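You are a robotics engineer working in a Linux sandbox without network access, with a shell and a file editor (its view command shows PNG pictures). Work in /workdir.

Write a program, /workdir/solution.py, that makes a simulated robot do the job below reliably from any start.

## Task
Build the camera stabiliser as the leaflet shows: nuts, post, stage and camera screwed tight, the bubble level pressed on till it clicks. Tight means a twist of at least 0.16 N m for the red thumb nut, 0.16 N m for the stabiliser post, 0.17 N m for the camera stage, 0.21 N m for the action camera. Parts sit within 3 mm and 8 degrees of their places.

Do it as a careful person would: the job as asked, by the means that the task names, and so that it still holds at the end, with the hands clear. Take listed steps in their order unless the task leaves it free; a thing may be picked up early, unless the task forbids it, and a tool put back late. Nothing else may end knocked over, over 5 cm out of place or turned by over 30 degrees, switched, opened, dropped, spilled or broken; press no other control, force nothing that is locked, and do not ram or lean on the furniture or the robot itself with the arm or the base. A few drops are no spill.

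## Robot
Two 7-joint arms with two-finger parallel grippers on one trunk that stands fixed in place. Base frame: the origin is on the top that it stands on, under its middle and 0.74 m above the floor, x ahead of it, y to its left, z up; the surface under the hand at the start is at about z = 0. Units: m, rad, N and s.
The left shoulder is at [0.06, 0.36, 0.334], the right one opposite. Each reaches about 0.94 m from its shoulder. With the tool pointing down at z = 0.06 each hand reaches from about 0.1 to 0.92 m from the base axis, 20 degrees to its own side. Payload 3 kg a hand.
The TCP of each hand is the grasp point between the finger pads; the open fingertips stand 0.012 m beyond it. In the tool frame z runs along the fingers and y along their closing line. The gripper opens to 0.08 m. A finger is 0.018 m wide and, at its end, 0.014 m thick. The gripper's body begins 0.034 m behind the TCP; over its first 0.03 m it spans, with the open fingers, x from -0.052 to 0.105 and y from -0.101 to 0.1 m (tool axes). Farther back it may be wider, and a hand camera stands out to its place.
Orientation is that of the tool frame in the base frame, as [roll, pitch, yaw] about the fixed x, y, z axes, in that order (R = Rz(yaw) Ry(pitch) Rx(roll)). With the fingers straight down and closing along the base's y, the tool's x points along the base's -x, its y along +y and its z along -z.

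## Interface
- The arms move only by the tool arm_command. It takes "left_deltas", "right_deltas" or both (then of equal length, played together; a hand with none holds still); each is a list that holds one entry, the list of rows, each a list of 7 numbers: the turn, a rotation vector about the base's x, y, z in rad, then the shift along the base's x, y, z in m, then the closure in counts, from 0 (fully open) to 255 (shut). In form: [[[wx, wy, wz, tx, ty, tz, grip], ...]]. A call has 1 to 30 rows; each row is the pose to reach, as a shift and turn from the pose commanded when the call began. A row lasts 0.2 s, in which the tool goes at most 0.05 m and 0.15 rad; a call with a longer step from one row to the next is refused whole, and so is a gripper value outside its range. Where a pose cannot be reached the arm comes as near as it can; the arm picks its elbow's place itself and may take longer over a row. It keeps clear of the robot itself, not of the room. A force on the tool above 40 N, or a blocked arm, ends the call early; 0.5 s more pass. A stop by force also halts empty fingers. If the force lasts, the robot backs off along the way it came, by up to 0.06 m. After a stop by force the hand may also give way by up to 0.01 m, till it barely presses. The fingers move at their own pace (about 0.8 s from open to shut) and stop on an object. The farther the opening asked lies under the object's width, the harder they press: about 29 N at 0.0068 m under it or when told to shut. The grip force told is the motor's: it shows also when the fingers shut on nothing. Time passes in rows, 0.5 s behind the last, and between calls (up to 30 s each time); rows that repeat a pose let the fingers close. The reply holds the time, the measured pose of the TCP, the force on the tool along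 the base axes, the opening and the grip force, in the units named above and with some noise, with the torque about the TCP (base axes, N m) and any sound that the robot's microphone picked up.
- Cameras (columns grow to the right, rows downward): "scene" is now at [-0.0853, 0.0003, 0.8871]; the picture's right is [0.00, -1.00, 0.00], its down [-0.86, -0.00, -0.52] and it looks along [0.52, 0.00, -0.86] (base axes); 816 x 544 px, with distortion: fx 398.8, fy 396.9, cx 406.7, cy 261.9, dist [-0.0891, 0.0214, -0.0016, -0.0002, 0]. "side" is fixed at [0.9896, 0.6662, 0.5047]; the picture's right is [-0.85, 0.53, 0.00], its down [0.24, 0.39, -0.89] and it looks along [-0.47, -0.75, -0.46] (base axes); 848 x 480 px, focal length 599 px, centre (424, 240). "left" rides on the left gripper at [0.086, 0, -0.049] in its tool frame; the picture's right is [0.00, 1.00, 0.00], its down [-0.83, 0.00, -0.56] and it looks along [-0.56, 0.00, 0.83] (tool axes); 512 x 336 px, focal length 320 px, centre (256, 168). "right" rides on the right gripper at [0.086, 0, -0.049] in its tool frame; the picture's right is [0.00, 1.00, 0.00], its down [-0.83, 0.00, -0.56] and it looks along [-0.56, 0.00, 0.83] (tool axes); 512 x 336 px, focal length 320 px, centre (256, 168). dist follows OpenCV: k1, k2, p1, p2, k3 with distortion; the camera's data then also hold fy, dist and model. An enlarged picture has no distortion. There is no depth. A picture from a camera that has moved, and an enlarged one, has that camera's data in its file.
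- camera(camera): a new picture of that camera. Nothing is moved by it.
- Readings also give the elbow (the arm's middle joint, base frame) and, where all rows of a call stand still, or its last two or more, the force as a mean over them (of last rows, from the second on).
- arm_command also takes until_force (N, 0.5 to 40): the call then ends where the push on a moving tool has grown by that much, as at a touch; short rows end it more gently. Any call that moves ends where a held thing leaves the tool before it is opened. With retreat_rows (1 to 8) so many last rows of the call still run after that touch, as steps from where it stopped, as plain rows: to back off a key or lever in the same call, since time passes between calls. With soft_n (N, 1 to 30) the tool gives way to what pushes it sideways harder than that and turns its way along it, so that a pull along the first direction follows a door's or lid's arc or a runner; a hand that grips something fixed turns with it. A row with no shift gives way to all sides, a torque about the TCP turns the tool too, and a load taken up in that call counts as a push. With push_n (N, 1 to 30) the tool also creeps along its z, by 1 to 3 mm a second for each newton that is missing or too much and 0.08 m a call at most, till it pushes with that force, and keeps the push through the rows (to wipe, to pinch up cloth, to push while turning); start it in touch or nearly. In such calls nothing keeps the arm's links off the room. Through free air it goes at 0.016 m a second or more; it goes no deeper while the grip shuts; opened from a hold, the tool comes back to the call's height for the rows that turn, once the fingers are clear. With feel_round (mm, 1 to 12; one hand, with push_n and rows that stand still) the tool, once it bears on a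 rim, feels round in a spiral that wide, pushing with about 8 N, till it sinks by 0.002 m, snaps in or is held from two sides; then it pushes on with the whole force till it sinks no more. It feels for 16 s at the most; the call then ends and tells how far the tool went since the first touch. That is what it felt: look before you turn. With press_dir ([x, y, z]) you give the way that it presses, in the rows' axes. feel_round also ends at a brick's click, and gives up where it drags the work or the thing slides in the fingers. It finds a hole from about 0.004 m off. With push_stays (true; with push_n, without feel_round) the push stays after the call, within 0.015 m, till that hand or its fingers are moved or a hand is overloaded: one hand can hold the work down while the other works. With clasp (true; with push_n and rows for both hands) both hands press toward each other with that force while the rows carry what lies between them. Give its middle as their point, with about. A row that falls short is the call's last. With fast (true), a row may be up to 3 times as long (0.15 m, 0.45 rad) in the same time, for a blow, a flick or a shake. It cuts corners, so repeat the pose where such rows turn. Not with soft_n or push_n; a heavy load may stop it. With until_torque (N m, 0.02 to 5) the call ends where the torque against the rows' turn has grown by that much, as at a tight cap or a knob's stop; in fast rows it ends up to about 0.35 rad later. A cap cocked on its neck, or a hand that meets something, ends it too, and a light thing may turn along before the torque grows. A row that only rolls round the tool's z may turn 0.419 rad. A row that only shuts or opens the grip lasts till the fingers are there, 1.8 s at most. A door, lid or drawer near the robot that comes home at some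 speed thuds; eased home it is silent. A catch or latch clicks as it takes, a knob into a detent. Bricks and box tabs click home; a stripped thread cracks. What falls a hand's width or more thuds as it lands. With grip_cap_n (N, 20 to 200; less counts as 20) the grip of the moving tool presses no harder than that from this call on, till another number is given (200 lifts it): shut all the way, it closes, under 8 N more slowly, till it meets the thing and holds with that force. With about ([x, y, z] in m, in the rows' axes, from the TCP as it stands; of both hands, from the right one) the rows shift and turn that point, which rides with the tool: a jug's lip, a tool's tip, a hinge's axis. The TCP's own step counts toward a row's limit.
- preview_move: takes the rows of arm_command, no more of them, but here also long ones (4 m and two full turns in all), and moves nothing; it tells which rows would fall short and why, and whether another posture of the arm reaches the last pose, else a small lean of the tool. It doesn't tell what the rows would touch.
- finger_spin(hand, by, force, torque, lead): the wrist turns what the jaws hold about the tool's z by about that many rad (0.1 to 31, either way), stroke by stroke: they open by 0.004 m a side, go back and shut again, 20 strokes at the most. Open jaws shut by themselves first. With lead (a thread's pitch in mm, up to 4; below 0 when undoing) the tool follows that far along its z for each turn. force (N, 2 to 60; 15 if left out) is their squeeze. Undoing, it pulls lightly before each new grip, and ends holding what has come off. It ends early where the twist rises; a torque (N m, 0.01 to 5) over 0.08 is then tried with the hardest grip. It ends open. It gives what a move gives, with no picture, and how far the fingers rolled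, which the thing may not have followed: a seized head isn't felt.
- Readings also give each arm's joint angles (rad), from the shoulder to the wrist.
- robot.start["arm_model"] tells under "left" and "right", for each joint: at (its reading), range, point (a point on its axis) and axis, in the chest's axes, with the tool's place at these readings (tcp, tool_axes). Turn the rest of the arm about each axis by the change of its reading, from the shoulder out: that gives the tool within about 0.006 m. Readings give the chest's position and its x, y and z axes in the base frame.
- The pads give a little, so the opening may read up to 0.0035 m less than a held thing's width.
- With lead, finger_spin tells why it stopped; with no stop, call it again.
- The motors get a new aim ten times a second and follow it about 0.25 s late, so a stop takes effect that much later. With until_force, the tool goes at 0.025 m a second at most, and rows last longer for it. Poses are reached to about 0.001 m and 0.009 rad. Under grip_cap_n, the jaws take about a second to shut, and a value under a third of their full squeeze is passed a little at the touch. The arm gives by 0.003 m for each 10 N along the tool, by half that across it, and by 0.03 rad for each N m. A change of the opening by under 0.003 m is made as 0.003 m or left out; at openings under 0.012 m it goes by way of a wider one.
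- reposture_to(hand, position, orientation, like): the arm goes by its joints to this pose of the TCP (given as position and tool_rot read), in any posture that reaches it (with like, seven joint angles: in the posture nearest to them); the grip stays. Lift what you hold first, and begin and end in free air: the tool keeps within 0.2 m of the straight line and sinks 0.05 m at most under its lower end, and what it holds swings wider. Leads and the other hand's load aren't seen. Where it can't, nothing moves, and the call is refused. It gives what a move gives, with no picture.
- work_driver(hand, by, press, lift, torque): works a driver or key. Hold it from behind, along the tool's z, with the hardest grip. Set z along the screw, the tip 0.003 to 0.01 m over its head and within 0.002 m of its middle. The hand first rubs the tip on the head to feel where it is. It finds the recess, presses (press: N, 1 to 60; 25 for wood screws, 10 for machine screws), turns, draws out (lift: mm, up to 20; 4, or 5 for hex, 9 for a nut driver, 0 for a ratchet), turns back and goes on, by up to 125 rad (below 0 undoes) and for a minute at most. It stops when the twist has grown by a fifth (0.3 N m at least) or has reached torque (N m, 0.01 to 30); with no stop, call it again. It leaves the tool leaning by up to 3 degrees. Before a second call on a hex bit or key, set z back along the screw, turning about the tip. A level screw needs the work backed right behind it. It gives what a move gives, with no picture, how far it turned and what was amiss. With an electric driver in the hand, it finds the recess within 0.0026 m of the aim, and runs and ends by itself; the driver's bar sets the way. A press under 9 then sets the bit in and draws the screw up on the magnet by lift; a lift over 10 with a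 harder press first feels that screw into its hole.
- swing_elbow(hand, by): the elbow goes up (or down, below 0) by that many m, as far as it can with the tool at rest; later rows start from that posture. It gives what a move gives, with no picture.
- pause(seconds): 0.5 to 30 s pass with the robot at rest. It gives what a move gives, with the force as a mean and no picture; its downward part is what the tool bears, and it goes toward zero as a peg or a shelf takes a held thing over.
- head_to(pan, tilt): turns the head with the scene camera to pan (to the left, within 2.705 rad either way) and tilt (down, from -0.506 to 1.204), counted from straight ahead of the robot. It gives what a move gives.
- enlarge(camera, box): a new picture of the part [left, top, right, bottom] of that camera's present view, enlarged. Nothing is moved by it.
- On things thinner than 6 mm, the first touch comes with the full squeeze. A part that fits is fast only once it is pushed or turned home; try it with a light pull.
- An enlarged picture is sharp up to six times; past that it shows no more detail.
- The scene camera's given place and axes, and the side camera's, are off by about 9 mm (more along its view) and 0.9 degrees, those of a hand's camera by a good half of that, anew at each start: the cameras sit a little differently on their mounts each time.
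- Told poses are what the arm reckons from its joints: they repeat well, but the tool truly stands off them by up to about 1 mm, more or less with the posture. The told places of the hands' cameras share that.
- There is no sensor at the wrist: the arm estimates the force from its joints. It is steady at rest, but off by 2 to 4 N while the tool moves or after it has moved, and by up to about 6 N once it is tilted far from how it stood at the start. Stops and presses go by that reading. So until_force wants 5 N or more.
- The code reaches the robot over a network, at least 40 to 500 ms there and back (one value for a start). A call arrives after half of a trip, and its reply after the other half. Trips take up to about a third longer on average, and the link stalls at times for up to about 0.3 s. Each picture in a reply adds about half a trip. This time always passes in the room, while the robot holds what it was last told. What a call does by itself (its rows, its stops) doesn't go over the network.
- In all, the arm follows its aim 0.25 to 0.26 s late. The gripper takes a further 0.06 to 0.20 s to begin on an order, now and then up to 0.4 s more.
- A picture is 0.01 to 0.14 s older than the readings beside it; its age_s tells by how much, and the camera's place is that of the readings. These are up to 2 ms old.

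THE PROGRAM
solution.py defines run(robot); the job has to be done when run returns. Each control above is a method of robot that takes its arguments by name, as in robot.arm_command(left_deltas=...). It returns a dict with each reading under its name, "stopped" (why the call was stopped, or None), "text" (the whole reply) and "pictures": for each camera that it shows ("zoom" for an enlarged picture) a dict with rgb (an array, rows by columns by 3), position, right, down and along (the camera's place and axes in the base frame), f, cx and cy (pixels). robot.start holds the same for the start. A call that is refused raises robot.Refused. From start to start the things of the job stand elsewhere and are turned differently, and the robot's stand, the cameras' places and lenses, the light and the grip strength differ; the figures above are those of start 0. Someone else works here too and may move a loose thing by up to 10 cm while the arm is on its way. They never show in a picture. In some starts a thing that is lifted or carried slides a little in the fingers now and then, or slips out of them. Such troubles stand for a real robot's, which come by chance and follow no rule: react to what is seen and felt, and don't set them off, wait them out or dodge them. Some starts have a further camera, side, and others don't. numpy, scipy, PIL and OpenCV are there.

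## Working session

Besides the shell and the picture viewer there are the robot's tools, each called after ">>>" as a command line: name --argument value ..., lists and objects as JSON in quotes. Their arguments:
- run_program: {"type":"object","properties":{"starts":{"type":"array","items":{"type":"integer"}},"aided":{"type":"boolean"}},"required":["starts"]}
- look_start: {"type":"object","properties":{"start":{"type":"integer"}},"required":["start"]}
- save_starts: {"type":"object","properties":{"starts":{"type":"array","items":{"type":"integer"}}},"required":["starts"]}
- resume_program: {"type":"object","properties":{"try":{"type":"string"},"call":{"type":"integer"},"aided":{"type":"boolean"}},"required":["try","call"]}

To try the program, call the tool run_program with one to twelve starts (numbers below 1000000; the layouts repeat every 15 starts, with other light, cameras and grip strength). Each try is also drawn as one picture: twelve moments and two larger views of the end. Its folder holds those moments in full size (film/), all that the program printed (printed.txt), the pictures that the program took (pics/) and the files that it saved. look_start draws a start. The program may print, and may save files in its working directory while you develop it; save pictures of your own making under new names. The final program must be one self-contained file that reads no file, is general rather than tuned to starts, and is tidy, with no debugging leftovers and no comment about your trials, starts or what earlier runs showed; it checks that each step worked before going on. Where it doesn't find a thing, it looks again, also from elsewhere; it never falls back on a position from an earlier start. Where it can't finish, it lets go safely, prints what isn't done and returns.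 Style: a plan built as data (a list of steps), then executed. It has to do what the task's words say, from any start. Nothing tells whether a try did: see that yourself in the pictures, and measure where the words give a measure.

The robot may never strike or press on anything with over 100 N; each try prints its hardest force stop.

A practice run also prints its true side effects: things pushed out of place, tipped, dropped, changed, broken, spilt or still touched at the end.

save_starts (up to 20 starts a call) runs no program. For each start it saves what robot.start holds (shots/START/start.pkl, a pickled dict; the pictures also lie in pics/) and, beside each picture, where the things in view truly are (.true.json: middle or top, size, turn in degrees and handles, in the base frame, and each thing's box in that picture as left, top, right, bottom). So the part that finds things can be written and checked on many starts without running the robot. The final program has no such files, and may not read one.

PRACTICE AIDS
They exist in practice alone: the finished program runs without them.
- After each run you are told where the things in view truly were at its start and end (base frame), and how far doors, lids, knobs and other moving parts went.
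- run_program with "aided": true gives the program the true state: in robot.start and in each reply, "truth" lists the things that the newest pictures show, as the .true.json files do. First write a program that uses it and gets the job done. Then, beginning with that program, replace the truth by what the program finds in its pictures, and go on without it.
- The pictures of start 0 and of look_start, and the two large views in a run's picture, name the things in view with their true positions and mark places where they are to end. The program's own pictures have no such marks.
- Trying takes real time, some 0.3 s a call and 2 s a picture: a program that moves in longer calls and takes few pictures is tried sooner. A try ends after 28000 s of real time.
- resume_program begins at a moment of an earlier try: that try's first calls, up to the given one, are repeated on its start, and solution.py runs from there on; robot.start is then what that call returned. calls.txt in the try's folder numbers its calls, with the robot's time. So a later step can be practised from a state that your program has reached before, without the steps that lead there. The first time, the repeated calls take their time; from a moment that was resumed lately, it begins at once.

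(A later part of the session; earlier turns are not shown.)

```bash
cd /workdir; cat src/b_parts.py; cat dev/wrap.py; cat dev/fl.py
```

```text
# ---------------------------------------------------------------------------- the things

@dataclass(eq=False)
class Grip:
    """Where a part can be pinched, in its own frame. Round parts need no closing axis."""
    at: tuple
    width: float
    axis: np.ndarray = None
    tilt: tuple = (0, 1)      # tilts of the tool against the part's axis at which it can be mounted
    floor: float = 1.2        # how far over the part's base the fingertips stay


@dataclass(eq=False)
class Kind:
    """A sort of thing. It is spotted by the colour of its first solid."""
    name: str
    solids: list
    rests: tuple = (Z,)       # its directions that can point up where it lies
    grips: tuple = ()
    count: int = 1
    round: bool = True
    reversible: bool = False
    ready: tuple = (Z,)       # those rests from which it can be taken and mounted
    steady: float = 30        # degrees from which it falls back onto its base
    droop: float = 0          # degrees by which its weight tips it on its pin

    def __post_init__(self):
        self.hull = np.vstack([s.skin(max(s.radius / 4, 3 * MM))[0] for s in self.solids])
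        self.centre = (self.hull.min(0) + self.hull.max(0)) / 2
        self.radius = norm(self.hull - self.centre).max()
        self.height = self.hull[:, 2].max()
        self.hanging = Pose().turned(X * self.droop * DEG, self.solids[0].pose.p)


def washer(name, colour, radius, height, bore, chamfer, count, rests=(Z,)):
    return Kind(name, [tube(colour, radius, (0, height), bore=bore, chamfer=chamfer)], rests,
                [Grip((0, 0, height / 2), 2 * radius)], count, reversible=True, ready=(Z, -Z))


TOP, BOTTOM, NEITHER = (False, True), (True, False), (False, False)
FACING_FRONT = turn(X * 90 * DEG)

LARGE = washer("large counterweight", "steel", 23, 10, 4.6, 1, 4, (Z, X))
SMALL = washer("small counterweight", "brass", 18, 9, 4.6, 1, 2, (Z, X))
RING = washer("bearing ring", "brass", 15, 8, 7.5, 0.5, 1, (Z, X))
COLLAR = washer("top collar", "steel", 13, 11, 7.5, 0.5, 1, (Z, X))
NUT = Kind("red thumb nut", [
    tube("red", 14, (4, 14), bore=4.25, chamfer=0.6),
    tube("red", 9, (0, 4.6), bore=4.25, chamfer=0.5, rims=BOTTOM),
], (Z, X, -Z), [Grip((0, 0, 9), 28, floor=3.5)], count=2)
LEVEL = Kind("bubble level", [
    tube("dark", 11, (0, 14), chamfer=1),
    tube("green", 9, (13, 14.3), rims=TOP),
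], (Z, X, -Z), [Grip((0, 0, 7), 22, floor=3)])
STAGE = Kind("camera stage", [
    tube("dark", 24, (12, 22), chamfer=1),
    tube("dark", 13.75, (0, 12.5), rims=BOTTOM),
    tube("steel", 20, (21, 22.3), rims=TOP),
    tube("steel", 3.1, (22, 28), chamfer=0.8),
], (Z, X, unit(X - 0.85 * Z), unit(X + 0.85 * Z), unit(0.3 * X - Z)), [Grip((0, 0, 17), 48)], steady=25)
POST = Kind("stabiliser post", [
    tube("dark", 10.25, (13.5, 109.5), rims=NEITHER),
    tube("steel", 11, (0, 14)),
    tube("steel", 11, (109, 116), chamfer=0.5),
    tube("steel", 7, (115, 155.5), chamfer=1.75, rims=TOP),
    tube("steel", 3.9, (154, 165), chamfer=1, rims=TOP),
], (Z, X), [Grip((0, 0, 146), 14), Grip((0, 0, 85), 20.5, tilt=None)], steady=3)
CAMERA = Kind("action camera", [
    Pillow("orange", (30, 17), (0, 44), corner=5.25),
    tube("steel", 3.9, (43, 50.5), chamfer=0.6, rims=TOP),
    Solid("dark", (24, 15), (0, 1.4), at=(0, 17.4, 22), R=FACING_FRONT, rims=BOTTOM),
    tube("dark", 12.3, (0, 7), at=(12.1, -17, 25.6), R=FACING_FRONT),
    Solid("dark", (9, 7), (-1, 0.2), at=(-15, -17, 26.8), R=FACING_FRONT, rims=TOP),
    tube("dark", 3.3, (-0.2, 1), rims=BOTTOM),
    tube("red", 4, (43, 45), at=(-20, 0, 0), rims=TOP, keep_off=4),
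], (Z, *(unit(Y + slope * X) for slope in (0.25, 0.5, 0.8)), -Y, X, -X, -Z),
    [Grip((0, 0, 30), 60, X), Grip((-14, 0, 24), 34.5, Y, None), Grip((14, -3.3, 25), 41.5, Y, None),
     Grip((16, 0, 22), 44, Z, None)],
    round=False, steady=11)
HANDLE = Kind("gimbal handle", [
    tube("blue", 16, (0, 20), bore=7.5, chamfer=0.6),
    Solid("steel", (4, 20.5), (8, 16), at=(0, -35.5, 0)),
    tube("steel", 4.25, (-3, 16.5), at=(0, -56, 0), rims=TOP),
    tube("dark", 12.25, (-60, -2), chamfer=3.25, at=(0, -56, 0)),
], (Z, X, -X, unit(Y - Z)), [Grip((0, 0, 13), 32), Grip((0, -56, -25), 24.5, Y, (55, 96)),
                             Grip((0, -33, 12), 9.5, Z, None)], round=False, ready=(X, -X), steady=15, droop=3.5)
STUD_SPACING = 72
FOOT = Kind("stabiliser foot", [
    Solid("dark", (100, 29), (2.4, 11.1), corner=12.5),
    Solid("dark", (85, 20), (0, 4), corner=6, rims=NEITHER),
    tube("steel", 3.9, (11, 23.5), chamfer=1.2, rims=TOP),
    *[solid for x in (-STUD_SPACING, STUD_SPACING) for solid in (
        tube("dark", 3.7, (11, 36), at=(x, 0, 0), rims=NEITHER),
        tube("steel", 3.9, (35, 53.8), chamfer=1.2, at=(x, 0, 0), rims=TOP))],
], round=False)
PEG = Kind("wooden peg", [tube("wood", 14, (0, 62)), tube("wood", 7, (61, 78), chamfer=1, rims=TOP)])
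PIN = Kind("pin that the post stood on", [tube("steel", 4, (0, 12))])
MAT = Kind("mat", [
    Solid("mat", (345, 155), (10, 12), rims=TOP),
    Solid("wood", (350, 160), (0, 11)),
], round=False)
LEAFLET = Kind("leaflet", [
    Solid("paper", (210, 152), (-3, 0), at=(0, 76, 133), R=turn(X * 60 * DEG), rims=TOP),
], round=False)
FINGER = Kind("finger", [
    Solid("dark", (9.7, 8), (-8, 12.7), at=(0, 7.5, 0)),
    Solid("dark", (11, 13), (-34, -8), at=(0, 12.5, 0)),
], round=False)
PARTS = (POST, CAMERA, HANDLE, STAGE, LARGE, SMALL, NUT, RING, COLLAR, LEVEL)
MAT_HEIGHT = 12 * MM


class Thing:
    def __init__(self, kind, pose, score=0.0):
        self.kind, self.pose, self.score = kind, pose, score

    @property
    def centre(self):
        return self.pose(self.kind.centre)

    @property
    def hull(self):
        return self.pose(self.kind.hull)

    @property
    def top(self):
        return self.pose.p[2] + (self.kind.hull @ self.pose.R[2]).max()

    def moved(self, motion):
        return Thing(self.kind, motion @ self.pose, self.score)

    def distance(self, points):
        points = self.pose.local(points)
        return np.min([s.distance(points) - s.keep_off for s in self.kind.solids], axis=0)

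    def blocks(self, points, eye):
        middle = points.mean(0)
        sight, off = eye - middle, self.centre - middle
        miss = norm(off - sight * np.clip(off @ sight / (sight @ sight), 0, 1))
        if miss > self.kind.radius + norm(points - middle).max():
            return np.zeros(len(points), bool)
        points, eye = self.pose.local(points), self.pose.local(eye)
        return np.any([s.blocks(points, eye) for s in self.kind.solids], axis=0)

    def outline(self, eye, step):
        """Points and tangents of the edges that the thing itself leaves in sight."""
        lines = [line for s in self.kind.solids for line in s.lines(self.pose.local(eye), step)]
        points, tangents = self.pose(np.vstack([p for p, _ in lines])), np.vstack([t for _, t in lines])
        seen = ~self.blocks(points, eye)
        return points[seen], tangents[seen] @ self.pose.R.T

    def face(self, eye):
        """Points on the surface that is turned to the eye, and the index of their colour."""
        points, colours = [], []
        for solid in self.kind.solids:
            skin, normals = solid.skin(max(self.kind.radius / 6, 3 * MM))
            facing = (normals * unit(self.pose.local(eye) - skin)).sum(1) > 0.3
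            points.append(self.pose(skin[facing] - normals[facing] * 0.05 * MM))
            colours += [list(COLOURS).index(solid.colour)] * facing.sum()
        points = np.vstack(points)
        seen = ~self.blocks(points, eye)
        return points[seen], np.array(colours, int)[seen]


def hidden(points, eye, things):
    return np.any([np.zeros(len(points), bool)] + [t.blocks(points, eye) for t in things if len(points)], axis=0)




# ======== DEV HARNESS
import pickle,time as _time,base64,traceback,functools,types
np.set_printoptions(precision=1,suppress=True,linewidth=250); cv2.setNumThreads(1)
_log=open(OPT.get('log','log.txt'),'w'); _S=types.SimpleNamespace(n=0,t=0,depth=0,truth=[],views=[],job=None,t0=_time.time(),pic=0)
def L(*a): print('%5d %6.1f'%(_S.n,_S.t),' '*_S.depth,*a,file=_log,flush=True)
def PS(p): return '%s yaw %.1f tilt %.1f'%(p.p*1000,p.yaw/DEG,p.tilt/DEG)
def TS(t):
    s='%s %s s%.2f'%(t.kind.name,PS(t.pose),t.score)
    c=[u for u in _S.truth if u['name']==t.kind.name and 'tilt' in u]
    if c:
        u=min(c,key=lambda u:norm(t.centre-u['centre'])); s+=' | err %s true yaw %s tilt %s'%((t.centre-u['centre'])*1000,u['yaw'],u['tilt'])
    return s
class Proxy:
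    def __init__(s,r,start): s._r=r; s.start=start; s.Refused=r.Refused
    def __getattr__(s,name):
        def call(**kw):
            _S.n+=1
            if _time.time()-_S.t0>OPT.get('wall',3600) or _S.n>OPT.get('calls',1800): L('LIMIT'); print('LIMIT'); raise SystemError
            try: r=getattr(s._r,name)(**kw)
            except s._r.Refused as e: _S.n-=OPT.get('refused_uncounted',0); L('REFUSED',name,e); raise
            _S.t=r.get('time',_S.t)
            if r.get('truth') and r.get('pictures'): _S.truth=r['truth']
            side=kw.get('hand') or ('left' if 'left_deltas' in kw else 'right' if 'right_deltas' in kw else None)
            if side:
                rows=np.array(kw.get(side+'_deltas',[[[0]*7]])[0]); R=Rotation.from_euler('xyz',r[side+'_tool_rot']).as_matrix()
                extra=[l for l in r['text'].split('\n') if l and not l.startswith(('left_','right_','chest','head pan','time','left joints','right joints'))]
                L('.',side[0],name[:4]*(name!='arm_command'),'n%d'%len(rows),'g%d'%rows[-1][6],*['%s=%s'%(k[-6:],v) for k,v in kw.items() if k.startswith(('until','push','feel'))],'p',np.array(r[side+'_position'])*1000,'yaw %.1f tilt %.1f'%(Pose(R=R@DOWN).yaw/DEG,angle_between(R[:,2],-Z)/DEG),'F',r[side+'_wrist_force'],'T',r[side+'_ft_torque'],'gap %.1f gf %.0f el %.2f'%(r[side+'_finger_gap']*1000,r[side+'_grip_force'],r[side+'_elbow'][2]),'q',np.array(r[side+'_joint angles']) if len(rows)>8 else '',' | '.join(extra).replace('the commanded pose is now the measured one','').replace('the force on the tool changed by as much as','F').replace('the torque grew by the amount asked','T').replace(' (%s hand)'%side,'')[:300])
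            return r
        return call
def _draw(view,things):
    im=view.rgb[...,::-1].clip(0,255).astype('u1').copy()
    for t in things:
        P,T=t.outline(view.eye,max(5*view.scale(t.centre),1*MM)); P=P[view.in_sight(P,[o for o in things if o is not t])]
        for u in view.project(P): cv2.circle(im,(int(round(u[0])),int(round(u[1]))),0,(255,0,255),-1)
    return im
def _save(tag,extra=()):
    if not OPT.get('pics',1): _S.views=[]; return
    b=_S.job.bench; things=[t for t in [*b.things,*extra] if t]
    for v in _S.views[-3:]:
        _S.pic+=1; ex=[a.load.moved(v.tool) for a in _S.job.arms if a.load and hasattr(v,'tool') and tag in('line_up','measure_load')]
        try: cv2.imwrite('v%04d_%d_%s.jpg'%(_S.n,_S.pic,tag),_draw(v,things+ex),[1,80])
        except Exception as e: L('draw failed',e)
    _S.views=[]
def _wrap(cls,name,after=None,save=False):
    f=getattr(cls,name)
    @functools.wraps(f)
    def g(self,*a,**k):
        c0=_time.process_time(); L('>',name,*[x.kind.name if isinstance(x,Thing) else x.side if isinstance(x,Arm) else x.name if isinstance(x,Kind) else '' for x in a]); _S.depth+=1
        try:
            r=f(self,*a,**k)
            if after: after(self,r,*a)
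            if save: _save(name)
            return r
        except Failed as e:
            L('FAILED',e); _save('failed_'+name); raise
        finally:
            _S.depth-=1
            if _time.process_time()-c0>8: L('cpu',name,'%.0f'%(_time.process_time()-c0))
    setattr(cls,name,g)
def _all(self,r,*a):
    for t in self.bench.things: L(TS(t))
_snap=Camera.snap
def snap(self,*a): v=_snap(self,*a); _S.views.append(v); return v
Camera.snap=snap
_lk=likeness
def likeness(things,views,others=(),**k):
    s=_lk(things,views,others,**k)
    import sys
    fn=sys._getframe(1).f_code.co_name
    if fn in('grip','measure_load'): L('likeness',fn,'%.2f'%s,TS(things[0]))
    if fn=='seek_work': L('work %.2f'%s,PS(things[0].pose))
    return s
_wrap(Job,'thread_bites',lambda s,r,*a:L('bites',r))
_wrap(Eyes,'first_survey',_all,True); _wrap(Eyes,'survey',_all,True); _wrap(Eyes,'search',_all,True)
_wrap(Eyes,'calibrate',lambda s,r,a:(L('mount',a.camera.mount.p*1000,turn_vector(a.camera.mount.R)/DEG,a.camera.mat_colour),_all(s,r)),True)
_wrap(Eyes,'examine',lambda s,r,a,t:L(TS(t)),True)
_wrap(Job,'grip',lambda s,r,a,t,g,c:L('grasp',PS(g.pose),'gap %.0f margin %.0f cost %.2f'%(g.gap*1000,g.margin*1000,g.cost),'load',PS(a.load.pose)),True)
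_wrap(Job,'line_up',lambda s,r,a,st:L('tip',r[0]*1000,'home',PS(r[1]),'load',PS(a.load.pose),'foot',PS(s.bench.foot.pose)),True)
_wrap(Job,'sight',lambda s,r,a,st,p:L('height %.1f'%((p.pose.p[2]-s.seat(st).p[2])*1000),r,TS(p),'foot',TS(s.bench.foot)),True)
_wrap(Job,'way_to_swing',lambda s,r,a,p,v,an:L('swing %.1f'%(an/DEG),r and '%.1f'%(r[0]/DEG)))
for _n in ('restage','lay_down','fetch','thread_on','free_hands','take_hold'): _wrap(Job,_n,None,_n=='restage')
_tt=Job.try_twist
def try_twist(s,a,g): r=_tt(s,a,g); L('twist %.2f turned %.0f'%(r,s.turned/DEG)); return r
Job.try_twist=try_twist
for _n in ('turn_tight','push_to_click'): _wrap(Job,_n,lambda s,r,*a:L('felt',r))
_KINDS={k.name:k for k in (*PARTS,FOOT,PEG,PIN,MAT,LEAFLET)}
def _dump(job):
    b=job.bench; T=lambda ts:[(t.kind.name,t.pose.p.tolist(),t.pose.R.tolist(),float(t.score)) for t in ts]; P=lambda p:(p.p.tolist(),p.R.tolist())
    st={k:v for k,v in job.robot.start.items() if k not in('pictures','truth','text')}; st['text']=''
    st['pictures']={c:{k:(v.shape if k=='rgb' else np.array(v).tolist()) for k,v in p.items()} for c,p in job.robot.start['pictures'].items()}
    return dict(start=st,mat=T([b.mat]),fixtures=T(b.fixtures),built=T(b.built),loose=T(b.loose),left=len(job.to_do),n=_S.n,head=P(job.eyes.head_pose),
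        cams=[(P(c.mount),c.mat_colour.tolist()) for c in [a.camera for a in job.arms]+[job.eyes.head]],cal=[a.calibrated for a in job.arms],closure=[a.closure for a in job.arms])
def _step(f):
    def g(job,step):
        k=len(PLAN)-len(job.to_do)
        if k>=OPT.get('stop',99): raise SystemError
        L('=== STEP',k,step.name,'wall %.0f'%(_time.time()-_S.t0))
        if k and OPT.get('pics',1) and not getattr(step,'dumped',0): open('state%02d.txt'%k,'w').write(repr(_dump(job))); step.dumped=1
        return f(job,step)
    return g
_ACT={s:s.action for s in PLAN}
def run(robot):
    st=OPT.get('state')
    if st:
        for p in st['start']['pictures'].values(): p['rgb']=np.zeros(p['rgb'],'u1')
    job=_S.job=Job(Proxy(robot,st['start'] if st else robot.start),PLAN)
    if st:
        b=job.bench; T=lambda ts:[Thing(_KINDS[n],Pose(p,R),s) for n,p,R,s in ts]
        b.mat,=T(st['mat']); b.fixtures,b.built,b.loose=T(st['fixtures']),T(st['built']),T(st['loose']); job.to_do=job.to_do[-st['left']:]; _S.n=st['n']; job.eyes.head_pose=Pose(*st['head'])
        for c,(m,col) in zip([a.camera for a in job.arms]+[job.eyes.head],st['cams']): c.mount,c.mat_colour=Pose(*m),np.array(col)
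        for a,c,cl in zip(job.arms,st['cal'],st['closure']): a.calibrated=c; a.closure=cl; a.read(robot.start); a.aim=a.pose
    for s in PLAN: s.action=_step(_ACT[s]); s.dumped=0
    try:
        if 'extra' in globals(): extra(job)
        else: job.carry_out()
    except SystemError: pass
    except Exception: L(traceback.format_exc()); print(traceback.format_exc()[-500:])
    L('END left',len(job.to_do)); print('left',len(job.to_do),'t',_S.t,'wall %.0f'%(_time.time()-_S.t0))
import sys,re
# usage: fl.py run from to [width]  : compact log between calls, without survey listings
run,a,b=sys.argv[1],int(sys.argv[2]),int(sys.argv[3]); w=int(sys.argv[4]) if len(sys.argv)>4 else 210
skip=None
for l in open('/workdir/runs/%s/log.txt'%run):
    m=re.match(r' *(\d+) +[\d.]+ ( *)(.*)',l)
    if not m or not a<=int(m[1])<=b: continue
    t=m[3]
    if t.startswith(('> survey','> search','> calibrate','> first')): skip=len(m[2])
    elif skip is not None and len(m[2])<=skip: skip=None
    if skip is not None and re.search(r' s[01]\.\d\d',t) and not t.startswith(('work','like')): continue
    t=re.sub(r' T \[.*?\]','',t) if '-T' not in sys.argv else t
    t=re.sub(r'; the commanded pose.*?(?=\||$)','',t); t=re.sub(r' +',' ',t).replace('[ ','[').replace(' ]',']').replace('counterweight','cw').replace('stabiliser ','')
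    print(m[1],t[:w])
```

```bash
cd /workdir; grep -n "=== STEP" runs/025_start63/log.txt | sed -n 17,22p; A=$(grep "=== STEP 17" runs/025_start63/log.txt | head -1 | awk '{print $1}'); B=$(grep "=== STEP 18" runs/025_start63/log.txt | head -1 | awk '{print $1}'); python dev/fl.py 025_start63 $A $B 230 -T | grep -v "^[0-9]* work 0"
```

```text
834:  527  916.7  === STEP 14 point the handle ahead wall 1491
855:  539  934.0  === STEP 15 put on the collar wall 1512
907:  576  997.6  === STEP 16 screw on the stage wall 1578
974:  625 1088.2  === STEP 17 screw on the camera wall 1746
1079:  701 1237.2  === STEP 18 press on the bubble level wall 2023
1119:  726 1274.4  === STEP 19 point the handle ahead again wall 2078
625 height -0.0 True camera stage [491.6 1.3 179.5] yaw 88.2 tilt 0.0 s0.72 | err [-0.4 0.3 0.5] true yaw -124.0 tilt 0 foot foot [491.6 1.2 12.] yaw 88.2 tilt 0.0 s0.00 | err [-0.4 0.2 -0.1] true yaw 88.0 tilt 0
625 === STEP 17 screw on the camera wall 1746
625 > fetch 
625 > examine left action camera
626 . l n8 g0 p [465.2 248. 173.6] yaw -0.2 tilt 0.3 F [1.0, -2.1, -1.8] T [0.14, 0.17, 0.07] gap 79.7 gf 0 el 0.66 q 
628 . l n13 g0 p [510.7 267.3 140.5] yaw -89.9 tilt 0.2 F [0.5, -1.1, 0.5] T [0.12, 0.05, 0.16] gap 79.7 gf 0 el 0.64 q [0. 0.1 0.2 2.5 -0. 0.5 -1.3] 
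629 action camera [486. 240.2 35.3] yaw 101.6 tilt 89.6 s0.70 | err [-0.5 -0. 0.2] true yaw 102.0 tilt 90
629 cpu examine 11
629 > restage left action camera
629 > grip left action camera 
630 . l n11 g19 p [536.9 238.4 88.1] yaw -163.7 tilt 23.9 F [1.9, 1.8, -1.0] T [-0.24, 0.5, 0.31] gap 73.6 gf 0 el 0.58 q [-0.1 0.5 0.3 2.1 -0.2 1. -2.5] 
631 likeness grip 0.46 action camera [486. 240.1 35.1] yaw 101.6 tilt 89.6 s0.70 | err [-0.5 -0.2 0.1] true yaw 102.0 tilt 90
632 . l n1 g19 p [533.8 239.4 79.3] yaw -163.6 tilt 23.8 F [2.0, -2.0, 2.2] T [0.15, 0.32, 0.12] gap 73.6 gf 0 el 0.58 q 
633 . l n5 g19 _force=8 p [516.3 245.5 37.8] yaw -163.6 tilt 23.8 F [2.2, -1.2, -0.1] T [0.09, 0.33, 0.19] gap 73.6 gf 0 el 0.57 q 
634 . l n1 g255 p [516.3 245.5 37.9] yaw -163.6 tilt 23.8 F [2.2, -1.2, 0.0] T [0.11, 0.34, 0.19] gap 59.9 gf 36 el 0.57 q 
634 grasp [516.5 245.8 38.2] yaw 16.3 tilt 156.3 gap 74 margin 18 cost 0.52 load [-27.9 -0. 13.4] yaw -89.9 tilt 110.6
635 . l n3 g255 p [516.5 245.6 58.] yaw -163.6 tilt 23.8 F [2.0, 0.0, -2.5] T [0.02, 0.22, 0.07] gap 59.9 gf 36 el 0.58 q 
636 . l n2 g255 p [516.5 245.4 93.1] yaw -163.6 tilt 23.7 F [1.8, -2.9, -3.7] T [0.23, 0.09, -0.06] gap 59.9 gf 36 el 0.59 q 
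637 likeness measure_load 0.48 action camera [485.4 239.9 89.9] yaw 101.5 tilt 89.6 s0.70 | err [-1. 0.6 -0.2] true yaw 102.0 tilt 90
637 > lay_down left
638 . l n30 g255 p [562.4 180.1 79.5] yaw 65.9 tilt 64.4 F [0.6, -2.0, -2.0] T [-0.13, 0.1, -0.32] gap 59.9 gf 36 el 0.55 q [-0.2 0.6 0.2 2.1 1.2 1.1 0.4] 
639 . l n2 g255 p [564.5 177.8 79.2] yaw 83.3 tilt 66.3 F [-0.6, -0.5, -2.8] T [-0.27, 0.09, -0.29] gap 59.9 gf 36 el 0.55 q 
640 . l n4 g255 _force=8 p [564. 177.3 44.3] yaw 83.3 tilt 66.3 F [-0.3, -1.8, -0.6] T [0.0, 0.0, -0.3] gap 59.9 gf 36 el 0.52 q 
641 . l n1 g25 p [564. 177.3 44.3] yaw 83.3 tilt 66.3 F [-0.3, -1.9, 0.1] T [-0.01, -0.02, -0.29] gap 72.0 gf 0 el 0.52 q 
642 . l n3 g25 p [568.8 227.9 66.] yaw 83.3 tilt 66.2 F [0.9, -2.5, -1.1] T [-0.04, 0.13, -0.51] gap 72.0 gf 0 el 0.54 q 
642 > examine left action camera
643 . l n15 g0 p [520.3 171.2 178.3] yaw -0.1 tilt 0.4 F [0.1, -2.5, -2.5] T [0.19, 0.05, 0.16] gap 79.9 gf 0 el 0.64 q [0.3 0.1 0.1 2.4 -0. 0.6 0.4] 
645 . l n13 g0 p [558.8 194.7 150.3] yaw -90.4 tilt 0.4 F [1.4, -2.5, 0.2] T [0.22, 0.17, 0.08] gap 79.9 gf 0 el 0.62 q [0.1 0.2 0.2 2.3 -0.1 0.6 -1.2] 
646 action camera [564.1 176. 12.2] yaw -6.0 tilt 0.0 s0.58 | err [-0.2 0.8 -0.6] true yaw -6.0 tilt 0
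646 cpu examine 13
646 > grip left action camera 
647 . l n3 g19 p [563.5 175.9 97.3] yaw -96.0 tilt 0.2 F [2.7, -1.7, -1.9] T [0.19, 0.31, 0.17] gap 74.0 gf 0 el 0.60 q 
648 likeness grip 0.69 action camera [564.1 176.4 12.1] yaw -5.8 tilt 0.0 s0.58 | err [-0.3 1.1 -0.8] true yaw -6.0 tilt 0
649 . l n1 g19 p [563.7 176.7 87.2] yaw -96.0 tilt 0.2 F [0.8, -2.3, 0.4] T [0.25, 0.03, 0.26] gap 74.0 gf 0 el 0.59 q 
650 . l n5 g19 _force=8 p [564. 176.4 42.] yaw -95.9 tilt 0.2 F [2.4, -2.0, -0.3] T [0.17, 0.17, 0.18] gap 74.0 gf 0 el 0.57 q 
651 . l n1 g255 p [563.9 176.1 42.1] yaw -95.9 tilt 0.2 F [2.6, -2.4, 0.2] T [0.18, 0.15, 0.17] gap 59.9 gf 36 el 0.57 q 
651 grasp [564.1 176. 42.2] yaw 84.0 tilt 180.0 gap 74 margin 18 cost 0.00 load [0.4 0. 30.] yaw 89.9 tilt 179.8
652 . l n3 g255 p [564.3 176.9 62.2] yaw -95.9 tilt 0.2 F [1.3, -2.5, -3.4] T [0.2, 0.1, 0.08] gap 59.9 gf 36 el 0.58 q 
653 . l n2 g255 p [563.9 176.1 96.9] yaw -95.9 tilt 0.2 F [2.8, -0.4, -2.1] T [-0.11, 0.28, -0.04] gap 59.9 gf 36 el 0.60 q 
653 cpu fetch 25
654 . l n16 g255 p [491.6 1.3 282.8] yaw -6.1 tilt 0.3 F [1.1, -1.5, -3.4] T [0.17, 0.21, -0.01] gap 59.9 gf 36 el 0.64 q [0.4 0.1 0.3 2.1 -0. 1. 0.6] 
654 > thread_on left 
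654 > line_up left 
655 likeness measure_load 0.86 action camera [491.9 1.7 251.9] yaw 83.9 tilt 0.9 s0.58 | err [0.6 0.3 -1.] true yaw 84.0 tilt 0
655 tip [491.5 1.4 207.5] home [490.7 1.3 232.4] yaw 174.2 tilt 178.9 load [-0.2 0.1 30.9] yaw 90.1 tilt 178.9 foot [491.5 1.4 12.] yaw 88.1 tilt 0.0
656 . l n5 g255 p [490.9 1.1 241.6] yaw -5.8 tilt 1.0 F [3.2, -1.7, -0.9] T [0.11, 0.34, 0.21] gap 59.9 gf 36 el 0.63 q 
657 . l n2 g255 _force=8 p [491.3 1.1 235.5] yaw -5.8 tilt 0.8 F [1.2, -0.1, 5.5] T [0.1, 0.53, 0.22] gap 59.9 gf 36 el 0.63 q 
657 > thread_bites left 
658 . l n7 g255 push_n=8 p [491.8 1.6 235.3] yaw -57.5 tilt 0.9 F [0.7, -3.2, 5.8] T [0.3, 0.35, 0.17] gap 59.9 gf 36 el 0.63 q 
659 . l n1 g255 p [491.4 1.6 235.3] yaw -57.5 tilt 1.0 F [3.3, -3.7, 2.9] T [0.27, 0.33, 0.17] gap 59.9 gf 36 el 0.63 q 
659 bites True
659 > turn_tight left 
660 . l n23 g255 torque=0.4 p [492. 1.1 234.7] yaw 125.3 tilt 0.9 F [1.3, -2.8, 2.8] T [0.31, 0.08, 0.06] gap 59.9 gf 36 el 0.63 q [0. 0.2 0.7 2.1 -0.2 0.9 -3.3] 
661 . l n2 g255 p [492. 1.1 234.7] yaw 122.5 tilt 1.0 F [2.8, -1.3, 3.5] T [0.14, 0.06, 0.13] gap 59.9 gf 36 el 0.63 q 
662 . l n1 g0 p [492.1 1.1 234.6] yaw 122.6 tilt 1.0 F [1.6, -1.8, -0.6] T [0.12, 0.19, 0.08] gap 79.9 gf 0 el 0.63 q 
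662 twist 0.05 turned 52
663 . l n1 g0 p [491.4 1.7 232.4] yaw 122.6 tilt 0.6 F [2.3, -1.1, -1.4] T [0.03, 0.24, 0.09] gap 79.9 gf 0 el 0.63 q 
664 . l n8 g0 p [491.4 1.9 232.1] yaw -56.9 tilt 0.5 F [0.8, -2.6, -0.7] T [0.3, 0.14, 0.1] gap 79.9 gf 0 el 0.63 q 
665 . l n1 g255 p [491.5 1.9 232.1] yaw -57.6 tilt 0.5 F [3.0, -2.2, -1.4] T [0.25, 0.38, 0.11] gap 59.9 gf 36 el 0.63 q 
666 . l n8 g255 torque=0.4 p [491.4 0.8 231.8] yaw 124.7 tilt 0.4 F [2.3, -5.6, -0.5] T [0.09, -0.05, 0.14] gap 59.9 gf 36 el 0.63 q 
667 . l n2 g255 p [491.3 0.9 231.8] yaw 122.0 tilt 0.4 F [4.3, -5.0, -0.1] T [0.14, 0.22, 0.22] gap 59.9 gf 36 el 0.63 q 
668 . l n1 g0 p [491.8 0.7 231.6] yaw 121.8 tilt 0.5 F [1.3, -1.8, -0.7] T [0.11, 0.18, 0.21] gap 79.9 gf 0 el 0.63 q 
668 twist 0.01 turned 231
669 . l n1 g0 p [492.1 1.9 232.4] yaw 122.3 tilt 0.6 F [2.1, -1.1, -1.4] T [0.02, 0.23, 0.16] gap 79.9 gf 0 el 0.63 q 
670 . l n8 g0 p [492.1 2.2 232.3] yaw -57.5 tilt 0.5 F [2.8, -2.9, -2.0] T [0.31, 0.32, 0.12] gap 79.9 gf 0 el 0.63 q 
671 . l n1 g255 p [491.9 1.9 232.2] yaw -57.8 tilt 0.5 F [1.5, -2.6, -0.3] T [0.28, 0.16, 0.12] gap 60.1 gf 36 el 0.63 q 
672 . l n8 g255 torque=0.4 p [490.9 1.4 231.8] yaw 124.4 tilt 0.5 F [3.5, -7.6, 1.1] T [0.46, 0.27, 0.07] gap 60.1 gf 37 el 0.63 q 
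673 . l n2 g255 p [490.9 1.5 231.8] yaw 121.7 tilt 0.5 F [3.8, -4.5, 0.3] T [0.16, 0.15, 0.02] gap 60.1 gf 36 el 0.63 q 
674 . l n1 g0 p [491.5 2.4 232.6] yaw 121.6 tilt 0.5 F [0.4, -2.4, 0.4] T [0.23, 0.03, 0.0] gap 79.9 gf 0 el 0.63 q 
674 twist 0.02 turned 412
675 . l n1 g0 p [491.7 0.9 232.7] yaw 121.7 tilt 0.3 F [1.9, -2.1, 0.0] T [0.2, 0.26, 0.02] gap 79.9 gf 0 el 0.63 q 
676 . l n8 g0 p [492.1 1. 232.3] yaw -57.6 tilt 0.1 F [2.4, -1.9, -1.3] T [0.21, 0.25, 0.13] gap 79.9 gf 0 el 0.63 q 
677 . l n1 g255 p [491.9 0.7 232.2] yaw -57.9 tilt 0.1 F [1.8, -1.7, -1.4] T [0.19, 0.23, 0.13] gap 60.1 gf 36 el 0.63 q 
678 . l n8 g255 torque=0.4 p [491.3 1.6 231.5] yaw 124.4 tilt 0.4 F [-1.8, 2.3, -1.4] T [0.02, 0.34, 0.07] gap 60.1 gf 36 el 0.63 q 
679 . l n2 g255 p [490.8 1.6 231.4] yaw 121.5 tilt 0.2 F [-0.5, -0.2, -2.7] T [0.27, 0.29, 0.12] gap 60.1 gf 36 el 0.63 q 
680 . l n1 g0 p [492. 0.8 232.5] yaw 121.9 tilt 0.2 F [2.3, -1.5, -1.1] T [0.15, 0.27, 0.1] gap 79.9 gf 0 el 0.63 q 
680 twist 0.02 turned 593
681 . l n1 g0 p [492. 0.8 232.5] yaw 122.0 tilt 0.2 F [2.2, -1.5, -1.0] T [0.15, 0.26, 0.09] gap 79.9 gf 0 el 0.63 q 
682 . l n8 g0 p [491.6 0.4 232.5] yaw -57.9 tilt 0.1 F [2.1, -1.6, -1.1] T [0.13, 0.19, 0.17] gap 79.9 gf 0 el 0.63 q 
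683 . l n1 g255 p [491.7 0.4 232.5] yaw -58.1 tilt 0.1 F [2.0, -2.2, -1.1] T [0.18, 0.19, 0.17] gap 60.1 gf 36 el 0.63 q 
684 . l n8 g255 torque=0.4 p [491.2 1.8 231.8] yaw 124.9 tilt 0.2 F [-0.5, 0.8, 0.1] T [0.26, 0.31, 0.09] gap 60.1 gf 37 el 0.63 q 
685 . l n2 g255 p [491.7 1.8 231.8] yaw 121.9 tilt 0.2 F [-0.2, -1.3, -0.6] T [0.55, 0.1, 0.06] gap 60.1 gf 36 el 0.63 q 
686 . l n1 g0 p [491.8 0.9 231.9] yaw 121.9 tilt 0.2 F [2.4, -3.2, 0.1] T [0.28, 0.27, 0.08] gap 79.9 gf 0 el 0.63 q 
686 twist 0.02 turned 773
687 . l n1 g0 p [491.8 0.9 232.] yaw 121.9 tilt 0.2 F [2.4, -3.2, 0.1] T [0.27, 0.27, 0.08] gap 79.9 gf 0 el 0.63 q 
688 . l n8 g0 p [491.4 0.3 232.6] yaw -57.3 tilt 0.1 F [2.1, -2.4, -2.0] T [0.25, 0.23, 0.07] gap 79.9 gf 0 el 0.63 q 
689 . l n1 g255 p [491.7 0.7 232.6] yaw -57.8 tilt 0.2 F [0.5, -2.0, -1.8] T [0.2, 0.01, 0.09] gap 60.5 gf 36 el 0.63 q 
690 . l n3 g255 torque=0.4 p [491.4 0.6 232.4] yaw -110.5 tilt 0.2 F [1.2, -3.1, -0.2] T [0.25, 0.34, 0.27] gap 60.5 gf 36 el 0.63 q 
691 . l n30 g255 torque=0.3 p [492. 0.7 232.] yaw 156.1 tilt 0.1 F [2.9, -3.9, -0.6] T [0.45, 0.28, -0.1] gap 59.9 gf 35 el 0.63 q [0.1 0.2 0.6 2.1 -0.1 0.9 -2.8] stopped in row 30: T; 
692 . l n2 g255 p [492.1 0.7 232.] yaw 154.1 tilt 0.1 F [2.0, -3.1, -1.2] T [0.41, 0.29, 0.36] gap 59.9 gf 34 el 0.63 q 
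693 . l n1 g0 p [492.1 0.7 231.9] yaw 153.6 tilt 0.1 F [2.0, -2.2, -1.7] T [0.4, 0.27, 0.04] gap 79.9 gf 0 el 0.63 q 
693 twist 0.32 turned 953
694 . l n1 g0 p [492.3 2. 232.] yaw 153.6 tilt 0.1 F [1.4, -1.3, -0.7] T [0.29, 0.19, 0.08] gap 79.9 gf 0 el 0.63 q 
695 . l n1 g255 p [491.3 1.5 232.4] yaw 153.6 tilt 0.1 F [1.4, -3.3, -0.8] T [0.52, 0.21, 0.06] gap 60.1 gf 36 el 0.63 q 
696 . l n2 g255 p [491.3 1.7 232.4] yaw 152.0 tilt 0.2 F [1.3, -2.6, -0.2] T [0.46, 0.23, 0.75] gap 60.1 gf 36 el 0.63 q 
697 . l n1 g0 p [491.3 1.7 232.4] yaw 151.0 tilt 0.2 F [2.4, -3.7, 0.3] T [0.54, 0.33, 0.12] gap 79.9 gf 0 el 0.63 q 
697 twist 0.63 turned 1101
697 felt True
698 . l n1 g0 p [491.3 1.7 232.3] yaw 150.9 tilt 0.2 F [2.3, -3.7, 0.2] T [0.54, 0.33, 0.13] gap 79.9 gf 0 el 0.63 q 
699 . l n3 g0 p [491.3 1.8 287.7] yaw 150.9 tilt 0.2 F [-1.3, -3.3, -2.2] T [0.33, -0.03, 0.03] gap 79.9 gf 0 el 0.64 q 
699 > sight left action camera
700 . l n28 g0 p [448.4 1.9 371.3] yaw 0.5 tilt 0.4 F [3.1, -1.4, 0.1] T [0.09, 0.22, 0.1] gap 79.9 gf 0 el 0.65 q [0.1 -0.1 0.6 2.1 0.1 1.2 0.7] 
701 height 0.3 True action camera [491.4 1.6 201.8] yaw 63.0 tilt 0.0 s0.62 | err [-0.7 1.1 -0.1] true yaw 63.0 tilt 0 foot foot [491.3 1.6 12.] yaw 84.3 tilt 0.0 s0.00 | err [-0.7 0.6 -0.1] true yaw 84.0 tilt 0
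701 === STEP 18 press on the bubble level wall 2023
701 > fetch 
701 > examine left bubble level
```

```bash
cd /workdir; cat tmp/yw.py; cat tmp/th2.py; sed -i 's/02\[034\]/02[0345]/' tmp/yw.py; python tmp/yw.py | tail -60
```

```text
import re,glob,sys
w=lambda a:(a+180)%360-180
for f in sorted(glob.glob('runs/02[034]_*/log.txt')):
    ent=None;fy=None;out=[];tot=0;last=None;tw=[];act=False
    for l in open(f):
        m=re.search(r'likeness measure_load \S+ (.*?) \[.*true yaw (\S+)',l)
        if m: ent=(m[1],float(m[2]))
        m=re.search(r' tip .* foot \[.*?\] yaw (\S+)',l)
        if m: fy=float(m[1])
        if '> turn_tight' in l and not act: act=True; e=(ent,fy); tot=0; tw=[]
        m=re.search(r'\. \w .* g(\d+) .* yaw (\S+) tilt',l)
        if m:
            if act and m[1]=='255' and last is not None: d=w(float(m[2])-last); tot+=d-360*(d>15)
            last=float(m[2])
        m=re.search(r'twist (\S+)',l)
        if m and float(m[1])>.09: tw.append(m[1])
        m=re.search(r'height (\S+) True (.*?) \[.*?true yaw (\S+) .*foot.*true yaw (\S+)',l)
        if m and act:
            act=False; F=float(m[4])%180
            out.append('%s: in %d end %d (foot %d>%d) rolled %d %s'%(m[2].split()[-1],w(e[0][1]-e[1]),w(float(m[3])-F),e[1],F,tot,','.join(tw[-4:])))
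    if out: print(f[5:-8]); print('   '+'\n   '.join(out))
import re,glob,sys,numpy as np
LEN={'nut':53,'post':12,'stage':167.5,'camera':189.5}
rows=[]; inb=False
for f in sorted(glob.glob(sys.argv[1])):
    cur=None; err=None
    for l in open(f):
        if 'STEP' in l: step=l.split('STEP')[1].split('wall')[0].split()[-1]
        if step not in LEN: continue
        t=re.sub(r' +',' ',l).replace('[ ','[').replace(' ]',']').strip()
        m=re.search(r'measure_load .*err \[(.*?)\]',t)
        if m: err=m[1]
        m=re.search(r' tip \[(.*?)\] home \[(.*?)\]',t)
        if m:
            tip=np.array(m[1].split(),float); home=np.array(m[2].split(),float); top=home[2]+tip[2]-LEN[step]
            cur=[step,f[9:-8],t.split()[0],'err[%s]'%err]; rows.append(cur); continue
        if cur is None: continue
        m=re.search(r'\. \w .* p \[(.*?)\] .* F \[(.*?)\]',t)
        if m and ('_force=' in t or 'push_n' in t or inb):
            p=np.array(m[1].split(),float); cur.append('%s%.1f(%s)'%('feel' if '_round' in t else 'push' if 'push_n' in t else 'touch' if '_force' in t else '',top-p[2],m[2].split()[-1]))
        inb=('> thread_bites' in t) or ('bites' not in t and locals().get('inb',False))
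        if ' bites ' in t: cur.append(t.split()[-1].upper())
        if re.search('FAILED|> turn_t|> line_up',l): cur.append(t.split(' ',2)[2][:22]); cur=None
for k in LEN:
    n={}
    for r in rows:
        if r[0]==k:
            n[r[1]]=n.get(r[1],0)+1
            if n[r[1]]<=int(sys.argv[2]): print(*r)
   stage: in 76 end 90 (foot 86>86) rolled -1068 0.20,0.25
   level: in -4 end 77 (foot 86>85) rolled -1055 0.22,0.25,0.22,0.26
025_start59
   nut: in 152 end -6 (foot 90>90) rolled -2336 0.17,0.36,0.39
   nut: in 109 end -55 (foot 89>89) rolled -2354 0.18,0.41,0.63
025_start60
   nut: in -74 end 122 (foot 89>90) rolled -2340 0.13,0.15,0.41,0.45
   nut: in 164 end 13 (foot 89>90) rolled -2324 0.16,0.16,0.23,0.19
   post: in -63 end -54 (foot 89>88) rolled -1434 0.19,0.21
   stage: in 65 end 77 (foot 88>88) rolled -1070 0.19,0.21
   camera: in -3 end 1 (foot 87>88) rolled -1025 0.24,0.25,0.26
025_start61
   nut: in -172 end 30 (foot 90>90) rolled -2359 0.37,0.31
   nut: in 101 end -58 (foot 89>90) rolled -2359 0.36,0.42
   post: in 117 end 122 (foot 89>89) rolled -1452 0.28,0.24
   stage: in 178 end -175 (foot 89>25) rolled -1139 0.31,0.24
   stage: in 178 end 178 (foot 89>25) rolled -6 0.27,0.32
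   level: in -4 end -94 (foot 25>22) rolled -1401 0.30,0.39
025_start62
   nut: in -47 end 152 (foot 89>88) rolled -2288 0.12,0.16,0.24
   nut: in -143 end 57 (foot 88>88) rolled -2339 0.28,0.47
   post: in 126 end 141 (foot 88>88) rolled -1430 0.12,0.18,0.18
   stage: in 117 end 118 (foot 88>87) rolled -1083 0.26,0.28
   camera: in -4 end -4 (foot 86>86) rolled -1031 0.32,0.30
025_start63
   nut: in 11 end -145 (foot 90>90) rolled -2318 0.33,0.37
   nut: in -125 end 86 (foot 90>90) rolled -2336 0.34,0.42
   post: in -21 end -12 (foot 90>89) rolled -1432 0.22,0.23
   stage: in 138 end 148 (foot 89>88) rolled -1091 0.26,0.25
   camera: in -4 end -21 (foot 88>84) rolled -1053 0.32,0.63
025_start64
   nut: in -58 end 148 (foot 90>90) rolled -2322 0.41,0.33
   nut: in 139 end -40 (foot 90>90) rolled -2357 0.12,0.45,0.65
   post: in -25 end -19 (foot 89>89) rolled -1430 0.23,0.26
   stage: in -131 end -136 (foot 89>89) rolled -1086 0.25,0.31
   camera: in -5 end 3 (foot 89>89) rolled -1023 0.26,0.32,0.29,0.32
025_start65
   nut: in 151 end 1 (foot 90>90) rolled -2334 0.26,0.28
   nut: in 70 end -87 (foot 89>90) rolled -2329 0.32,0.29
   post: in 150 end 151 (foot 90>90) rolled -1504 0.25,0.28
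   stage: in -114 end -106 (foot 89>89) rolled -1073 0.21,0.27
   camera: in -3 end 2 (foot 88>89) rolled -1024 0.16,0.17,0.29,0.30
025_start66
   nut: in 37 end -113 (foot 89>90) rolled -2306 0.10,0.19,0.23
   nut: in -162 end 35 (foot 89>90) rolled -2339 0.40,0.44
   post: in 74 end 80 (foot 89>89) rolled -1434 0.19,0.19
   stage: in 138 end 143 (foot 89>89) rolled -1076 0.10,0.31,0.33
   camera: in -3 end 3 (foot 89>90) rolled -1024 0.27,0.25,0.28,0.28
025_start67
   nut: in -104 end 103 (foot 89>90) rolled -2336 0.37,0.35
   nut: in -61 end 138 (foot 89>89) rolled -2381 0.41,0.37
   post: in 136 end 139 (foot 89>88) rolled -1440 0.25,0.28
   stage: in 165 end 163 (foot 87>87) rolled -1088 0.28,0.52
   camera: in -4 end 4 (foot 87>87) rolled -1073 0.25,0.24,0.24,0.32
025_start68
   nut: in 55 end -124 (foot 90>90) rolled -2309 0.14,0.47,0.34
   nut: in 39 end -145 (foot 90>89) rolled -2288 0.10,0.46,0.46
   post: in 108 end 113 (foot 89>89) rolled -1448 0.27,0.28
   stage: in -13 end -18 (foot 88>89) rolled -1087 0.31,0.61
   level: in -3 end 50 (foot 88>88) rolled -1385 0.28,0.28,0.32,0.34
```

```bash
cd /workdir; python tmp/yw.py | grep -E "camera|^0|level" | paste -sd' ' | sed 's/ 02/\n02/g' | grep -E "camera|level"; python tmp/th2.py 'runs/02[345]_*/log.txt' 4 | grep ^camera
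```

```text
023_start30    camera: in 0 end -1 (foot 29>29) rolled -1083 0.33,0.35    camera: in 0 end -4 (foot 29>26) rolled -5 0.50,0.52    camera: in 0 end -4 (foot 29>19) rolled -6 0.21,0.48,0.41    camera: in 0 end -4 (foot 29>14) rolled -5 0.30,0.31    camera: in 0 end -4 (foot 29>8) rolled -6 0.16,0.46,0.62    camera: in 0 end 176 (foot 29>178) rolled -10 0.18,0.14,0.50,0.44    camera: in 0 end 176 (foot 29>172) rolled -6 0.41,0.25    camera: in 0 end 176 (foot 29>166) rolled -6 0.19,0.44,0.48
023_start31    level: in 0 end -143 (foot 41>9) rolled -1159 0.60,0.38,0.59,0.63
023_start35    camera: in 1 end 36 (foot 3>3) rolled -1408 0.31,0.32
023_start36    level: in -1 end -22 (foot 25>82) rolled -1457 0.43,0.51,0.53,0.37
023_start38    level: in -2 end 102 (foot 17>16) rolled -1109 0.30,0.30,0.27,0.25
023_start42    camera: in -3 end -1 (foot 59>64) rolled -1076 0.35,0.17,0.50,0.25
024_start45    camera: in 0 end 10 (foot 89>85) rolled -1027 0.10,0.20,0.26,0.25
024_start48    camera: in 0 end 10 (foot 71>70) rolled -1024 0.25,0.29
024_start50    camera: in 0 end -19 (foot 88>82) rolled -364     camera: in 0 end -10 (foot 88>82) rolled -712 0.41,0.36
024_start51    camera: in 0 end 13 (foot 86>85) rolled -1019 0.24,0.26
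024_start52    camera: in -14 end -7 (foot 89>89) rolled -1028 0.29,0.29
024_start53    level: in 0 end 79 (foot 86>85) rolled -1026 0.28,0.29
025_start57    camera: in -4 end 0 (foot 87>87) rolled -1026 0.15,0.12,0.42,0.31
025_start58    level: in -4 end 77 (foot 86>85) rolled -1055 0.22,0.25,0.22,0.26
025_start60    camera: in -3 end 1 (foot 87>88) rolled -1025 0.24,0.25,0.26
025_start61    level: in -4 end -94 (foot 25>22) rolled -1401 0.30,0.39
025_start62    camera: in -4 end -4 (foot 86>86) rolled -1031 0.32,0.30
025_start63    camera: in -4 end -21 (foot 88>84) rolled -1053 0.32,0.63
025_start64    camera: in -5 end 3 (foot 89>89) rolled -1023 0.26,0.32,0.29,0.32
025_start65    camera: in -3 end 2 (foot 88>89) rolled -1024 0.16,0.17,0.29,0.30
025_start66    camera: in -3 end 3 (foot 89>90) rolled -1024 0.27,0.25,0.28,0.28
025_start67    camera: in -4 end 4 (foot 87>87) rolled -1073 0.25,0.24,0.24,0.32
025_start68    level: in -3 end 50 (foot 88>88) rolled -1385 0.28,0.28,0.32,0.34
camera start30 341 err[-1.4 1.4 1.5] touch13.7(1.1) > turn_tight left
camera start31 365 err[-1.3 1.5 -0.] touch13.8(7.9) > turn_tight left
camera start35 468 err[0. 1. 0.7] touch11.2(-0.4) > line_up left
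camera start35 473 err[0.4 1.2 0.9] touch13.7(-6.5) > turn_tight left
camera start36 334 err[0. -0.2 0.7] touch14.0(-3.5) > turn_tight right
camera start38 447 err[-0.5 1.6 1.] touch13.0(0.9) > line_up left
camera start38 458 err[-0.6 1.7 0.1] touch12.4(1.8) feel11.7(9.1) touch12.6(0.0) > line_up left
camera start38 468 err[-0.1 1.8 -0.] touch13.8(0.1) > turn_tight left
camera start39 506 err[-1. 1.6 -0.1] touch12.7(1.9) > line_up left
camera start39 516 err[-0.3 1.6 1.6] touch10.4(3.6) feel11.6(7.7) touch11.6(0.8) > line_up left
camera start42 333 err[1. -0.2 1.8] touch11.4(0.0) > line_up left
camera start42 342 err[0.8 -0.7 1.8] touch13.1(1.8) feel12.3(10.2) touch13.3(1.8) > turn_tight left
camera start44 305 err[-1.1 -0.8 -0.] touch14.1(1.8) > turn_tight left
camera start45 763 err[-1.4 0.1 1.] touch12.7(1.8) push12.9(5.0) 13.0(-8.5) 13.2(2.0) TRUE > turn_tight left
camera start48 693 err[0.9 0.3 0.7] touch12.8(2.2) push13.1(6.7) 12.9(-7.4) 13.1(3.8) TRUE > turn_tight left
camera start50 663 err[-1.2 -0.3 1.] touch13.2(1.5) push13.2(6.7) 13.1(-7.5) 13.2(1.9) TRUE > turn_tight left
camera start51 672 err[0.2 -0.1 0.6] touch12.5(-2.0) push12.8(6.2) 12.6(-13.3) 12.6(1.9) TRUE > turn_tight right
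camera start52 638 err[-0.3 0.3 1.] touch12.9(2.1) push13.0(7.0) 12.9(-9.5) 13.0(6.9) TRUE > turn_tight left
camera start53 684 err[-1.2 -0.4 0.4] touch13.0(1.4) push13.3(6.8) 13.2(-7.8) 13.1(3.4) TRUE > turn_tight left
camera start57 682 err[-0.7 -0.1 -1.2] touch14.2(0.4) push14.4(8.3) 14.3(-7.7) 14.3(4.3) TRUE > turn_tight left
camera start58 635 err[-0.5 -0.4 -0.8] touch14.6(3.4) push14.9(4.9) 14.7(-10.6) 14.8(2.0) TRUE > turn_tight left
camera start60 658 err[0.5 0. -0.6] touch14.6(1.7) push14.9(7.6) 14.8(-5.8) 14.8(5.2) TRUE > turn_tight left
camera start61 685 err[0.5 1.3 -1.1] touch14.4(1.7) push14.6(6.8) 14.5(-9.2) 14.6(3.4) TRUE > turn_tight left
camera start62 611 err[-0.5 -0.5 -0.3] touch14.8(1.2) push15.0(6.0) 15.0(-7.0) 15.0(3.7) TRUE > turn_tight left
camera start63 655 err[0.6 0.3 -1.] touch14.9(5.5) push15.1(5.8) 15.1(2.9) TRUE > turn_tight left
camera start64 629 err[-0.8 1.3 -0.3] touch14.6(1.7) push14.8(6.3) 14.7(-7.5) 14.8(2.4) TRUE > turn_tight left
camera start65 600 err[0.3 -0.5 -1.4] touch14.8(1.6) push15.4(5.9) 15.4(5.3) TRUE > turn_tight left
camera start66 655 err[0.1 -0.1 -0.1] touch14.3(1.4) push14.5(6.0) 14.2(-13.6) 14.3(0.2) TRUE > turn_tight right
camera start67 576 err[0. 0.1 -1.6] touch15.3(0.5) > turn_tight left
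camera start68 715 err[0.2 0.6 -0.7] touch14.8(2.7) push15.0(6.5) 14.9(-7.6) 15.0(3.7) TRUE > turn_tight left
```

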